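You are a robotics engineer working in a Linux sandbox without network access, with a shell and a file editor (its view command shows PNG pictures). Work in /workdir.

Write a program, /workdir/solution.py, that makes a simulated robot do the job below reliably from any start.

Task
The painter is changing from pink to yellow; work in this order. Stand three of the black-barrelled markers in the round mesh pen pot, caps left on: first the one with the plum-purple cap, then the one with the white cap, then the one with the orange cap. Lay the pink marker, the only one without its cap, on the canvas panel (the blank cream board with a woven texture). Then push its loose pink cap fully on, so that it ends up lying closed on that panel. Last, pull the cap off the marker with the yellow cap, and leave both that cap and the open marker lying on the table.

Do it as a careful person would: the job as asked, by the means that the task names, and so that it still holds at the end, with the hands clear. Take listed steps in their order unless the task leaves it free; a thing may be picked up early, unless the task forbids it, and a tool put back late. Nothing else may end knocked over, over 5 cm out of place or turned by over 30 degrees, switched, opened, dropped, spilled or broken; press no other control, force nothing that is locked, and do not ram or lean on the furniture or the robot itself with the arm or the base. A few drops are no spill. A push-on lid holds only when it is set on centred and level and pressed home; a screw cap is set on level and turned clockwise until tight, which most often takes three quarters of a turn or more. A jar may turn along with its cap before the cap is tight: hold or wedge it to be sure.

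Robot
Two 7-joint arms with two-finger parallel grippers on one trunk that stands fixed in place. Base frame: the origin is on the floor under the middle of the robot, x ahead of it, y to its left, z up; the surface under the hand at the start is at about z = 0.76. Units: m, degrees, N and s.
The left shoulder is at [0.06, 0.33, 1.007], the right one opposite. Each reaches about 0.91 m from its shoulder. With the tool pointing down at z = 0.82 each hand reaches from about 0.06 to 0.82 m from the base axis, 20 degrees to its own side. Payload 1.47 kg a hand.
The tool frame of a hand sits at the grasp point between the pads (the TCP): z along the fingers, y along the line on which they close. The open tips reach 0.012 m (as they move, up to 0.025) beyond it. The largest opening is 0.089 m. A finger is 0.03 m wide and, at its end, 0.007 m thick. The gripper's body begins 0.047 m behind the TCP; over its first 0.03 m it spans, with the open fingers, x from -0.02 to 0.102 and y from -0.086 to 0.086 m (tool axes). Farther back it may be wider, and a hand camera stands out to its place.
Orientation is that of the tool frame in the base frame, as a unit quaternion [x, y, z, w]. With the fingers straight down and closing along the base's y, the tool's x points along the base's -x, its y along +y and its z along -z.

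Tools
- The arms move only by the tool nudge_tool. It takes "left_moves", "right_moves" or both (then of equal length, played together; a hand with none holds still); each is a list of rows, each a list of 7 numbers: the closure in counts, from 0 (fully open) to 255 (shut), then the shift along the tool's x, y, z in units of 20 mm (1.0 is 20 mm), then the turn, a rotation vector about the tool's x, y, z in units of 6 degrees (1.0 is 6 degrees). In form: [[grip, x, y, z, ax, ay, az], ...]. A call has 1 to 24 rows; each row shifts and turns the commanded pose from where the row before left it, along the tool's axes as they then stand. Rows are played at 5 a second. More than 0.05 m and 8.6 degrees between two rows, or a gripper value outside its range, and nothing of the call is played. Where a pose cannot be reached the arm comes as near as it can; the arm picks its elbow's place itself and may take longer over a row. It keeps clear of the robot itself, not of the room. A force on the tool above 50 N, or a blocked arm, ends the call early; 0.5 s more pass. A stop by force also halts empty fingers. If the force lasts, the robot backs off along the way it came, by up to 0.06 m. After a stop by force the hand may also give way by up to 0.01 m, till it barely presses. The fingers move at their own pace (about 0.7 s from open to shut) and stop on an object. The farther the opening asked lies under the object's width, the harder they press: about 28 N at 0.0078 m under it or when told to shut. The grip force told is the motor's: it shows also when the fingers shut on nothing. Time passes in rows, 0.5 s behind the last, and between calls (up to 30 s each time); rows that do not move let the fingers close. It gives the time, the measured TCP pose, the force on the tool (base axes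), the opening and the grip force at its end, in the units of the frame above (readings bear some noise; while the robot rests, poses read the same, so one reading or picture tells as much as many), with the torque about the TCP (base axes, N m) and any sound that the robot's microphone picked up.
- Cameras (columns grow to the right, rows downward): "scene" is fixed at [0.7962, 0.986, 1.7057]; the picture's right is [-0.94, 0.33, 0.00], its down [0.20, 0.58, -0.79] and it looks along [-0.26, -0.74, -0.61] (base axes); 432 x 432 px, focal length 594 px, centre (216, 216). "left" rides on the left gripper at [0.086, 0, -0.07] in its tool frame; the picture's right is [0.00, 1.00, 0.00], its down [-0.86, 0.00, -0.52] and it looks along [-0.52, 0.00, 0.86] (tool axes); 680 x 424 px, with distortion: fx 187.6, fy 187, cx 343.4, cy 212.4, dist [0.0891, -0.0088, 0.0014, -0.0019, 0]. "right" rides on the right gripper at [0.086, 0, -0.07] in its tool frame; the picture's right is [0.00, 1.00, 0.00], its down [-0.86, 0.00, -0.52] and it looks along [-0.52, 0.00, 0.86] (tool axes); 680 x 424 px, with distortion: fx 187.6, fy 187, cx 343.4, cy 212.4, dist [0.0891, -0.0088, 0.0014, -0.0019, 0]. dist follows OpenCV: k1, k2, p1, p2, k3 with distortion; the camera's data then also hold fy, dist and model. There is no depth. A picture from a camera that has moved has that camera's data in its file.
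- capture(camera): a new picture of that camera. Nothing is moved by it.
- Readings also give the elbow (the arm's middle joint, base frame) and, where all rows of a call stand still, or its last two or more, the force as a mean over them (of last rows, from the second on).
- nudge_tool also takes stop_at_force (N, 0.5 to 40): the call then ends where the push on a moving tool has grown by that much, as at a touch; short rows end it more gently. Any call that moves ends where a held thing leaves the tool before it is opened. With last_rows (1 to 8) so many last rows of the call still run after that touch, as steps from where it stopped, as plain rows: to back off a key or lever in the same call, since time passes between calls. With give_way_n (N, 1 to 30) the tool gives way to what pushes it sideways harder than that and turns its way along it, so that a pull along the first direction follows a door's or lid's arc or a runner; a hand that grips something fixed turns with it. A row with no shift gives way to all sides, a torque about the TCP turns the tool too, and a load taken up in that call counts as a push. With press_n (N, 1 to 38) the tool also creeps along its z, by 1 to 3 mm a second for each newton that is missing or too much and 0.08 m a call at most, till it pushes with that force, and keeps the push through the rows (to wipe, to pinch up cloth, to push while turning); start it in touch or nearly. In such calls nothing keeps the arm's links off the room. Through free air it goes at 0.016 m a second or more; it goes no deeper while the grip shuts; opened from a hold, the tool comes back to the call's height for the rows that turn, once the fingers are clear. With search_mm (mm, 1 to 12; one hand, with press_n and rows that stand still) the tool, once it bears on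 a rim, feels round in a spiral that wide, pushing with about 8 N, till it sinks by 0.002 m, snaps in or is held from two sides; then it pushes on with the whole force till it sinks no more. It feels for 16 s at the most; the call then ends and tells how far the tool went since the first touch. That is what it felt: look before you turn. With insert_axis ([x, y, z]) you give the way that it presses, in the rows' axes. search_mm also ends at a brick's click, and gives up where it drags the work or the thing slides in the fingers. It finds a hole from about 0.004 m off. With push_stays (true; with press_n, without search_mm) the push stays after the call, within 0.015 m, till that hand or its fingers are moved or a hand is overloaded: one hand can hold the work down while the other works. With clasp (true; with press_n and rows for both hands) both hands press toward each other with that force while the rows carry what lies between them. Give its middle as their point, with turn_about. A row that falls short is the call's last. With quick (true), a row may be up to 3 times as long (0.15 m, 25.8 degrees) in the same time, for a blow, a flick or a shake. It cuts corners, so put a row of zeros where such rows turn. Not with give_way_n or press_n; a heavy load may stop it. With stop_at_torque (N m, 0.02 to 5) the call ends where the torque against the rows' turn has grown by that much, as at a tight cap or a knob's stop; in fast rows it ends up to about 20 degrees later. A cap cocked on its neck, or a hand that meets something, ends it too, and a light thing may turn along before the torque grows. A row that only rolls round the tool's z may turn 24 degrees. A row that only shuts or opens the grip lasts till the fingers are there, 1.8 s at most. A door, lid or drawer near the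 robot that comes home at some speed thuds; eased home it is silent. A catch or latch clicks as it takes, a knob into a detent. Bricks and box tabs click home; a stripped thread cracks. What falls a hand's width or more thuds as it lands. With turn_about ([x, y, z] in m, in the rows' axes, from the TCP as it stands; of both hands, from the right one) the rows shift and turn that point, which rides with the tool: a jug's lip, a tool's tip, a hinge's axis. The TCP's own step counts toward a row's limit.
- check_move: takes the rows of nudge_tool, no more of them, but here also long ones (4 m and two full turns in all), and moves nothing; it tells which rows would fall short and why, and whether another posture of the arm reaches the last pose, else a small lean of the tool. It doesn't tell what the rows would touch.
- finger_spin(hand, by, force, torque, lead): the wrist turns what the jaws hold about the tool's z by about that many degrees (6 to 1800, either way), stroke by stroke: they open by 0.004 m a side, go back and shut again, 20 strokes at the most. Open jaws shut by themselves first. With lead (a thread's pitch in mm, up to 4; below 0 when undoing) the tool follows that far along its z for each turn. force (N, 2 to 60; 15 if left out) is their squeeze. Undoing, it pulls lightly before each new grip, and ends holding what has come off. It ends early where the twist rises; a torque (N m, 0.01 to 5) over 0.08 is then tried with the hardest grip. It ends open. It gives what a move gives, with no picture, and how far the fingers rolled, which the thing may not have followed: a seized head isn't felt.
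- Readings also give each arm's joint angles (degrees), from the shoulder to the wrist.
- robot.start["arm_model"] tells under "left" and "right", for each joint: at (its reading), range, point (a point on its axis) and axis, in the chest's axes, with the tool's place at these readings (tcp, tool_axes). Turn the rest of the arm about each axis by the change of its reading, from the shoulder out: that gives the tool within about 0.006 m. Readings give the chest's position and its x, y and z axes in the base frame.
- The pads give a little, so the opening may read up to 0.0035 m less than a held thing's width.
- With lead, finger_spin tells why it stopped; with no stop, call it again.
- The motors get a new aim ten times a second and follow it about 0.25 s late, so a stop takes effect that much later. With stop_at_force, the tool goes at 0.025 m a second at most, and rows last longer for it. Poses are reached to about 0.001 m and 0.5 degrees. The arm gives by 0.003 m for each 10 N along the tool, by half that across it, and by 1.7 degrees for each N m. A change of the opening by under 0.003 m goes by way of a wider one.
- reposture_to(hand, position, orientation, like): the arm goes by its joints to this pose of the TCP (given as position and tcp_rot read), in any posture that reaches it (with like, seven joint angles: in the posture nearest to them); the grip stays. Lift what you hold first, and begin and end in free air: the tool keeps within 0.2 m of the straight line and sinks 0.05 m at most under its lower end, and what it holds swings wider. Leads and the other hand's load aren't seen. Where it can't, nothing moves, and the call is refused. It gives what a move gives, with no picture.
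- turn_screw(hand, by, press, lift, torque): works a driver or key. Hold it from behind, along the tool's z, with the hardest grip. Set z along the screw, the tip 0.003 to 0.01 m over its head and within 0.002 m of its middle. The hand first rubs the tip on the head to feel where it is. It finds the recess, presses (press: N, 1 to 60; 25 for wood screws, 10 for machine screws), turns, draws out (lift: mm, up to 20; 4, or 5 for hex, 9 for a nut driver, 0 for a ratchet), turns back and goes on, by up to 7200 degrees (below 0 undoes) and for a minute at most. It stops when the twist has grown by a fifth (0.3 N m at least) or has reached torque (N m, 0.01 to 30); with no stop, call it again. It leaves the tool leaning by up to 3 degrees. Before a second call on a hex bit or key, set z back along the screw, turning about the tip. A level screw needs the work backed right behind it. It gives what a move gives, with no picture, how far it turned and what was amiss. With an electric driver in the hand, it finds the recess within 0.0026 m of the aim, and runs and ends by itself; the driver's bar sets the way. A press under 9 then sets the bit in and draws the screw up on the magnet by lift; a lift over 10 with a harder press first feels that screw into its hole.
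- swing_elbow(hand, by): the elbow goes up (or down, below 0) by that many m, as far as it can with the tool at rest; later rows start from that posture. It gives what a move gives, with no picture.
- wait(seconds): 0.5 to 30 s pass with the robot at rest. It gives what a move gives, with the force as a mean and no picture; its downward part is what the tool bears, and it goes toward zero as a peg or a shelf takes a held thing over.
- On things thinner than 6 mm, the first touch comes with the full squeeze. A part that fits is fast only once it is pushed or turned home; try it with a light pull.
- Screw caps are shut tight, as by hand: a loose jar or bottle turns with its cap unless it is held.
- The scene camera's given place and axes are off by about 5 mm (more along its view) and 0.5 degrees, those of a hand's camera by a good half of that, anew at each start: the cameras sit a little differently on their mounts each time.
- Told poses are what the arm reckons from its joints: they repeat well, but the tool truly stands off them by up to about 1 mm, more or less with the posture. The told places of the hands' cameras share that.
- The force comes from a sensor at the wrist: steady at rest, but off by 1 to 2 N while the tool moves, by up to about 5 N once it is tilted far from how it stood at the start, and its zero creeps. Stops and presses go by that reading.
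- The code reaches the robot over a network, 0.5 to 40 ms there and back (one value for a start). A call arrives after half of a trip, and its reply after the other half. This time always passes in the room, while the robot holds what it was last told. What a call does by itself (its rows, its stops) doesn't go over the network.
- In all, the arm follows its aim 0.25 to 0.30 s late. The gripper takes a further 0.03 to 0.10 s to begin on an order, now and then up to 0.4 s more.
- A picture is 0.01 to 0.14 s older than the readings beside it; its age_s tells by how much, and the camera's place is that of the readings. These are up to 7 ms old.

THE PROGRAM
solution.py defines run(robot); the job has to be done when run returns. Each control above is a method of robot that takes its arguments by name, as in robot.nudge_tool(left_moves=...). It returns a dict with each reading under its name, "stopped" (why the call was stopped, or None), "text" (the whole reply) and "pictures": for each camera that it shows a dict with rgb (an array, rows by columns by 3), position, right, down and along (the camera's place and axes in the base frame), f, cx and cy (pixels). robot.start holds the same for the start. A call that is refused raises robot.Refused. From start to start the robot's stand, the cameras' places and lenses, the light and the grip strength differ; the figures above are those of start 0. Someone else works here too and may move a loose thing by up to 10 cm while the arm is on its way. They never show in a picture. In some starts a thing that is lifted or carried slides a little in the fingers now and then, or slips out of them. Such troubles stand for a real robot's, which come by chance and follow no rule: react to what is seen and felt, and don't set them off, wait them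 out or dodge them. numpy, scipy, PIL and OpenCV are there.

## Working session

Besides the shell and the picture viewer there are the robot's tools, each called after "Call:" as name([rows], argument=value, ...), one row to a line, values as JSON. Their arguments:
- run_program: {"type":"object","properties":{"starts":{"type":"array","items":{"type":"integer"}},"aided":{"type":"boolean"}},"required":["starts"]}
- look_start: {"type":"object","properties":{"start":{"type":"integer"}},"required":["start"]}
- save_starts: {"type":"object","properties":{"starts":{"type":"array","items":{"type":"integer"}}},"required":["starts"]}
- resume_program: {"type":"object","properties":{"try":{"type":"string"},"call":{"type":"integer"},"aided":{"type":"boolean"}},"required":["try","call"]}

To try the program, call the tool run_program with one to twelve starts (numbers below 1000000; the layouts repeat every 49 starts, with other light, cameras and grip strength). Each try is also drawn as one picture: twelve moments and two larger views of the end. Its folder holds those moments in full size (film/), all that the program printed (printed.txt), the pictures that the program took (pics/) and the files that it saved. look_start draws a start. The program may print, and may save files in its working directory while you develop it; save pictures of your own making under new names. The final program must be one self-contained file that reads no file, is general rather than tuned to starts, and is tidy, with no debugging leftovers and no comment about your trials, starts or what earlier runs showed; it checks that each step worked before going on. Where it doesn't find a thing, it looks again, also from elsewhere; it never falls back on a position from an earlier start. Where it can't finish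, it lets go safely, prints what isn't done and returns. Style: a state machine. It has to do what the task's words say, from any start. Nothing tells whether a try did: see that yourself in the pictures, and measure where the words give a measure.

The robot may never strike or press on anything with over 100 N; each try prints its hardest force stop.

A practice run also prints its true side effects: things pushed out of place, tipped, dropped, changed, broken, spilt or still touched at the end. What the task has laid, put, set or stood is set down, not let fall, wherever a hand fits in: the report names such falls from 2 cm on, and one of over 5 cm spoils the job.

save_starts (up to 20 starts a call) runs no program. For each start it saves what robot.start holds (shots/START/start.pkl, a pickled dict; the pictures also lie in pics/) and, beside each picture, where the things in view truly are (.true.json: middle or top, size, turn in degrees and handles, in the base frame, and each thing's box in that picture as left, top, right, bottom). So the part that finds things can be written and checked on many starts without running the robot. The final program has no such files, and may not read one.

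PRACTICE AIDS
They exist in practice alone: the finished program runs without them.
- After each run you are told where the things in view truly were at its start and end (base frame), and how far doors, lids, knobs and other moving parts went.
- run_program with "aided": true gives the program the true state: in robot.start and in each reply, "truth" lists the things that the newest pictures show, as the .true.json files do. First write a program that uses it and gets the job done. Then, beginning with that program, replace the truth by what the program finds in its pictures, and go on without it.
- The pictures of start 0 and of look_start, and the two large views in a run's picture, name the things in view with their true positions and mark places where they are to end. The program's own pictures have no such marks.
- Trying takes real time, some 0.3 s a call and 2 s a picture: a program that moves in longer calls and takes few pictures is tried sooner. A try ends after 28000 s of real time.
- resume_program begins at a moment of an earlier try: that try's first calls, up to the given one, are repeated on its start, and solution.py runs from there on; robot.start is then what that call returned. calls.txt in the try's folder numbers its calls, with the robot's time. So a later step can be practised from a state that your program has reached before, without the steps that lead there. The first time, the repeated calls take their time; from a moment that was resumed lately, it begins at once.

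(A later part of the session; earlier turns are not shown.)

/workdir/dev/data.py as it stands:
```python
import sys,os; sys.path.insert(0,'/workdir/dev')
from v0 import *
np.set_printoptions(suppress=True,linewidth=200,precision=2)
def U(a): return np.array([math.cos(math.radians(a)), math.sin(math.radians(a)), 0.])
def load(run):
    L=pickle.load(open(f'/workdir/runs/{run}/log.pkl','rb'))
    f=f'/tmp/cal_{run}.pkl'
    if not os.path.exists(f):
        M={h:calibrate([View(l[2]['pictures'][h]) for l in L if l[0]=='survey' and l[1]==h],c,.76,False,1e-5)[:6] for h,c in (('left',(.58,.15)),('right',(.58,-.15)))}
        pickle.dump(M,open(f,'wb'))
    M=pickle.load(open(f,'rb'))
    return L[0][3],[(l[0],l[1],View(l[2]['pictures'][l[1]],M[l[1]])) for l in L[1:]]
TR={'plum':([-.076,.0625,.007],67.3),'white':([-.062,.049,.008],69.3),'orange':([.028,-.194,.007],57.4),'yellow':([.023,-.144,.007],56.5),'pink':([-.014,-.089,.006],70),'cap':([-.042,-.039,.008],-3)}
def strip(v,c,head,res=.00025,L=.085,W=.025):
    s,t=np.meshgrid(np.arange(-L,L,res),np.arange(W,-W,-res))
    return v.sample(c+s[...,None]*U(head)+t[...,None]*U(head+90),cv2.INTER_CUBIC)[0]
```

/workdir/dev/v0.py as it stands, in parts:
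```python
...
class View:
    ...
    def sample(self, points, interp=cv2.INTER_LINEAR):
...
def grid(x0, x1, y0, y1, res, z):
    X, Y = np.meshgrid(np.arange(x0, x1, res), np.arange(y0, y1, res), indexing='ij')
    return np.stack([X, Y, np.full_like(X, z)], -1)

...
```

View /tmp/a.png

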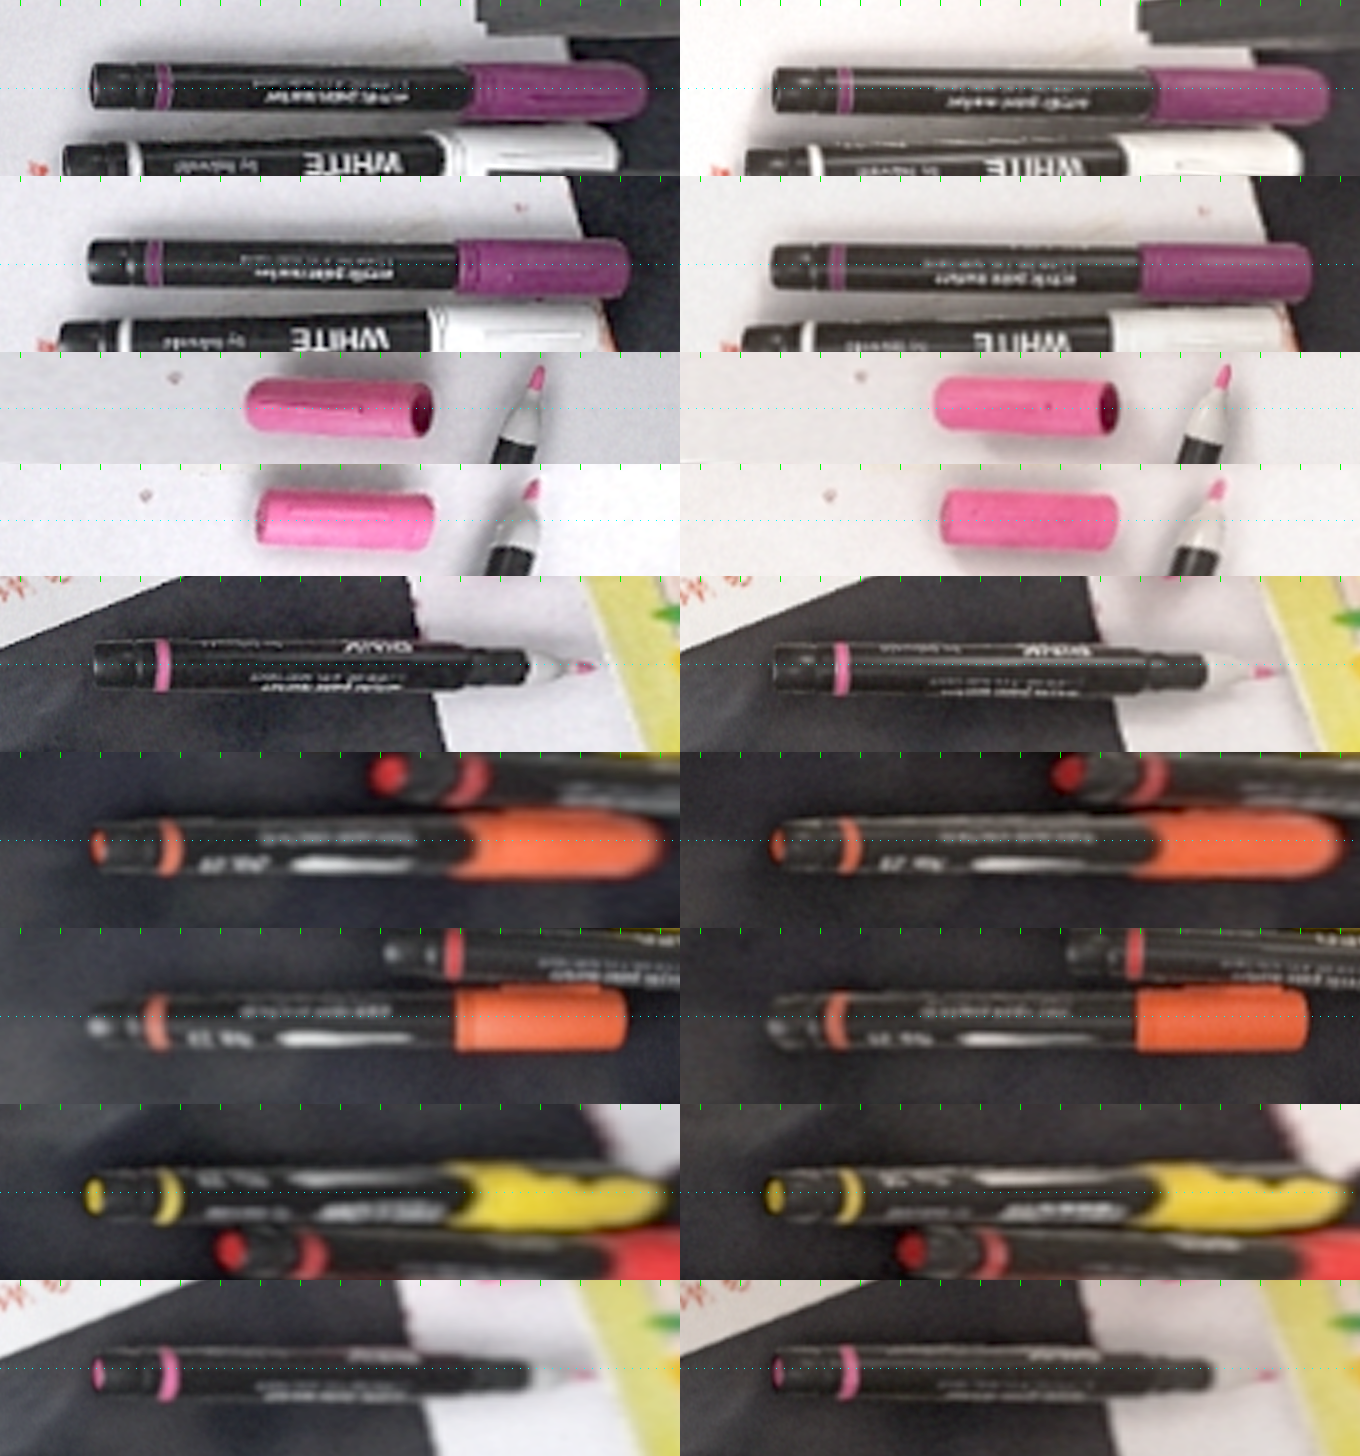

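```bash
cd /workdir/dev && cat > t3.py <<'E'
from data import *
def mosaic(views,g):
    acc=np.zeros(g.shape,np.float32); ws=np.full(g.shape[:2],1e-30)
    for v in views:
        im,ok=v.sample(g); d=g-v.position; r=np.linalg.norm(d,axis=-1)
        w=ok*(np.abs(d[...,2])/r**2*.25)**24
        acc+=im*w[...,None]; ws+=w
    return (acc/ws[...,None]).astype(np.uint8)
ims=[]
for run in ('007_start1','007_start25'):
    T,V=load(run)
    g=grid(.2,.92,-.6,.65,.0013,.77)
    ims.append(mosaic([v for n,h,v in V if n=='survey'],g))
    for n,h,v in V:
        im,ok=v.sample(T+np.array([[[-.14,.03,0],[-.29,.1,0],[-.2,0,0]]]))
        if n=='survey' : print(h,im[0,0]*ok[0,0],im[0,1]*ok[0,1],im[0,2]*ok[0,2])
cv2.imwrite('/tmp/a.png',np.vstack(ims)[...,::-1])
import colorsys
print()
for s in range(0,35,2):
    d=pickle.load(open(f'../shots/{s}/start.pkl','rb')); import json
    T=np.array([t for t in json.load(open(f'../shots/{s}/pics/000_left.true.json'))['things'] if t['name']=='painting table'][0]['top'])
    o=[]
    for h in ('left','right'):
        v=View(d['pictures'][h])
        for c in ([-.14,.03,0],[-.29,.1,0],[-.2,0,0]):
            g=grid(-.01,.01,-.01,.01,.002,0)+T+c
            o.append(np.median(v.sample(g)[0].reshape(-1,3),0).astype(int))
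    print(s,*o)
E
python3 t3.py
```

```text
left [210 210 217] [202 197 193] [38 38 41]
left [211 209 215] [199 193 186] [32 31 35]
left [213 213 221] [0 0 0] [34 32 36]
left [219 223 230] [204 199 195] [50 48 53]
left [0 0 0] [0 0 0] [0 0 0]
left [211 209 217] [204 198 191] [34 33 36]
right [229 216 217] [0 0 0] [37 34 37]
right [0 0 0] [0 0 0] [0 0 0]
right [253 238 239] [0 0 0] [38 35 38]
right [0 0 0] [0 0 0] [0 0 0]
right [0 0 0] [0 0 0] [0 0 0]
right [242 230 232] [240 225 215] [42 39 40]
left [245 242 242] [0 0 0] [47 44 45]
left [253 249 248] [249 240 222] [46 42 40]
left [248 244 243] [0 0 0] [0 0 0]
left [254 255 254] [254 248 230] [50 46 47]
left [0 0 0] [252 243 225] [0 0 0]
left [225 223 223] [220 215 200] [42 38 39]
right [201 192 190] [0 0 0] [0 0 0]
right [0 0 0] [0 0 0] [0 0 0]
right [214 208 204] [0 0 0] [0 0 0]
right [0 0 0] [0 0 0] [0 0 0]
right [0 0 0] [0 0 0] [0 0 0]
right [225 219 216] [0 0 0] [46 40 39]

0 [237 229 236] [233 222 215] [41 38 41] [253 247 251] [246 237 227] [41 38 42]
2 [234 232 238] [212 209 204] [38 37 41] [243 244 249] [229 228 220] [36 37 41]
4 [255 255 255] [255 255 255] [53 51 59] [255 255 248] [255 251 242] [51 48 52]
6 [254 253 254] [254 254 249] [49 48 51] [240 243 251] [241 241 238] [39 39 44]
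8 [255 255 255] [255 255 254] [61 55 56] [246 235 227] [241 231 220] [53 47 48]
10 [250 253 253] [248 243 229] [53 47 48] [255 255 255] [254 254 246] [50 47 48]
12 [243 229 228] [235 217 203] [41 37 38] [254 250 254] [251 238 230] [43 39 43]
14 [255 243 236] [252 233 212] [47 43 43] [255 253 250] [249 242 225] [42 40 42]
16 [221 209 211] [214 199 189] [37 34 36] [251 237 239] [245 228 217] [41 37 39]
18 [232 227 230] [226 218 207] [39 37 40] [222 217 225] [221 212 207] [36 34 38]
20 [235 234 236] [238 235 227] [49 43 44] [255 255 255] [255 255 249] [69 54 51]
22 [248 248 255] [242 239 234] [44 43 47] [255 223 206] [246 211 183] [41 33 32]
24 [255 255 255] [255 255 248] [51 48 48] [255 247 239] [252 239 217] [42 38 38]
26 [254 246 251] [249 236 227] [47 44 49] [254 254 254] [254 254 253] [47 47 51]
28 [254 255 255] [252 251 241] [51 50 52] [253 253 253] [255 255 247] [46 45 48]
30 [245 231 223] [236 216 193] [44 37 36] [235 227 223] [227 213 195] [40 34 35]
32 [221 221 219] [218 211 199] [41 37 38] [233 233 232] [230 223 210] [42 38 39]
34 [244 242 248] [239 231 223] [46 43 45] [239 228 229] [234 218 205] [38 33 35]
```

View /tmp/a.png

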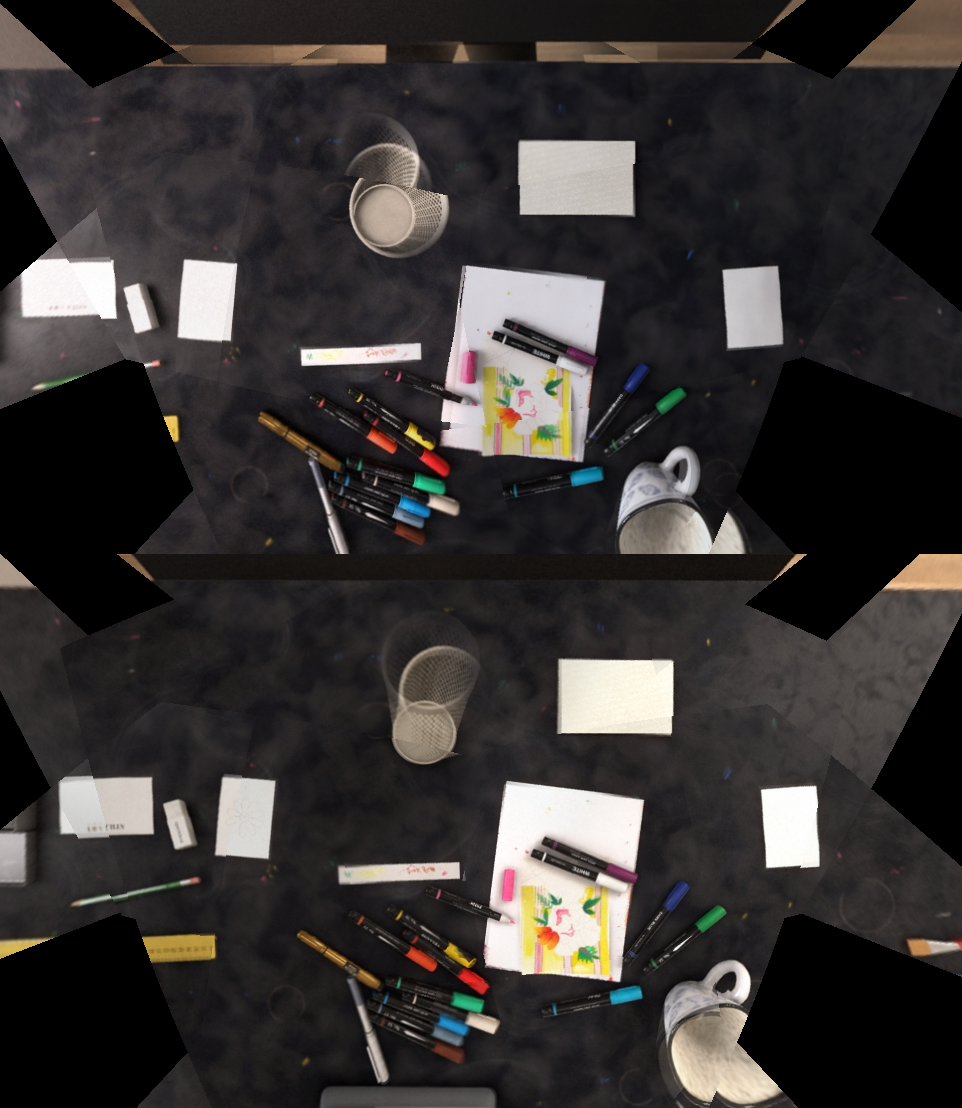

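```bash
cd /workdir/dev && cat > t4.py <<'E'
from data import *
import json
def wb(v):
    im,ok=v.sample(grid(.33,.85,-.45,.5,.006,.76)); p=im[ok].astype(float); p=p[(p.max(1)<250)&(p.min(1)>15)]
    l=np.log(p/p[:,1:2]); k=np.abs(l-np.median(l,0)).max(1)<.12
    return np.exp(np.average(l[k],axis=0,weights=p[k,1]))
C={'plum':[-.057,.107],'white':[-.045,.094],'orange':[.054,-.153],'yellow':[.05,-.104],'pink':[-.042,-.039],'red':[.081,-.085],'dblue':[-.028,.178],'gold':[.032,-.296],'paper':[-.14,.03],'table':[-.2,0]}
R={k:[] for k in C}
def add(v,T,near):
    g=wb(v)
    for k,c in C.items():
        p=T+[*c,.009]
        if np.linalg.norm(p-v.position)>near: continue
        im,ok=v.sample(grid(-.002,.0021,-.002,.0021,.001,0)+p)
        if ok.all():
            x=np.median(im.reshape(-1,3),0)/g
            R[k].append(cv2.cvtColor((x/255).astype(np.float32)[None,None],cv2.COLOR_RGB2HSV)[0,0])
for run in ('007_start1','007_start2','007_start21','007_start25','006_start0','006_start3'):
    T,V=load(run)
    for n,h,v in V: add(v,T,.33)
for k,x in R.items():
    x=np.array(x); x[:,0]=(x[:,0]+90)%360-90
    print(k,len(x),'H',np.percentile(x[:,0],[2,10,50,90,98]),'S',np.percentile(x[:,1],[2,10,50,90,98]),'V',np.percentile(x[:,2],[2,10,50,90,98]))
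E
python3 t4.py
```

```text
plum 36 H [-40.6  -39.13 -36.04 -33.22 -31.24] S [0.49 0.54 0.57 0.61 0.68] V [0.23 0.31 0.38 0.48 0.5 ]
white 35 H [ 35.31  44.28  74.91 135.09 196.87] S [0.01 0.02 0.03 0.06 0.09] V [0.6  0.67 0.8  0.96 1.  ]
orange 50 H [ 9.34 10.36 11.31 12.29 13.55] S [0.76 0.79 0.82 0.85 0.88] V [0.45 0.62 0.8  0.91 0.96]
yellow 42 H [ 19.8   33.89  49.54  87.37 207.78] S [0.03 0.05 0.78 0.83 0.85] V [0.08 0.09 0.74 0.9  0.95]
pink 68 H [-28.69 -26.33 -21.34 -18.47 -17.31] S [0.49 0.55 0.64 0.67 0.68] V [0.59 0.63 0.83 0.95 0.98]
red 36 H [-0.34 -0.21  0.32  1.29  1.66] S [0.76 0.8  0.83 0.86 0.87] V [0.45 0.47 0.73 0.83 0.95]
dblue 30 H [226.03 227.48 228.79 230.16 230.81] S [0.56 0.58 0.64 0.7  0.79] V [0.33 0.38 0.45 0.51 0.55]
gold 31 H [35.13 35.47 37.74 39.92 41.02] S [0.57 0.6  0.66 0.71 0.73] V [0.34 0.41 0.53 0.64 0.71]
paper 64 H [ 21.21  48.81 169.99 219.83 235.56] S [0.01 0.01 0.02 0.06 0.09] V [0.79 0.82 0.89 1.   1.01]
table 71 H [-88.36 -57.84 209.88 251.6  263.05] S [0.01 0.02 0.05 0.08 0.09] V [0.12 0.12 0.15 0.19 0.21]
```

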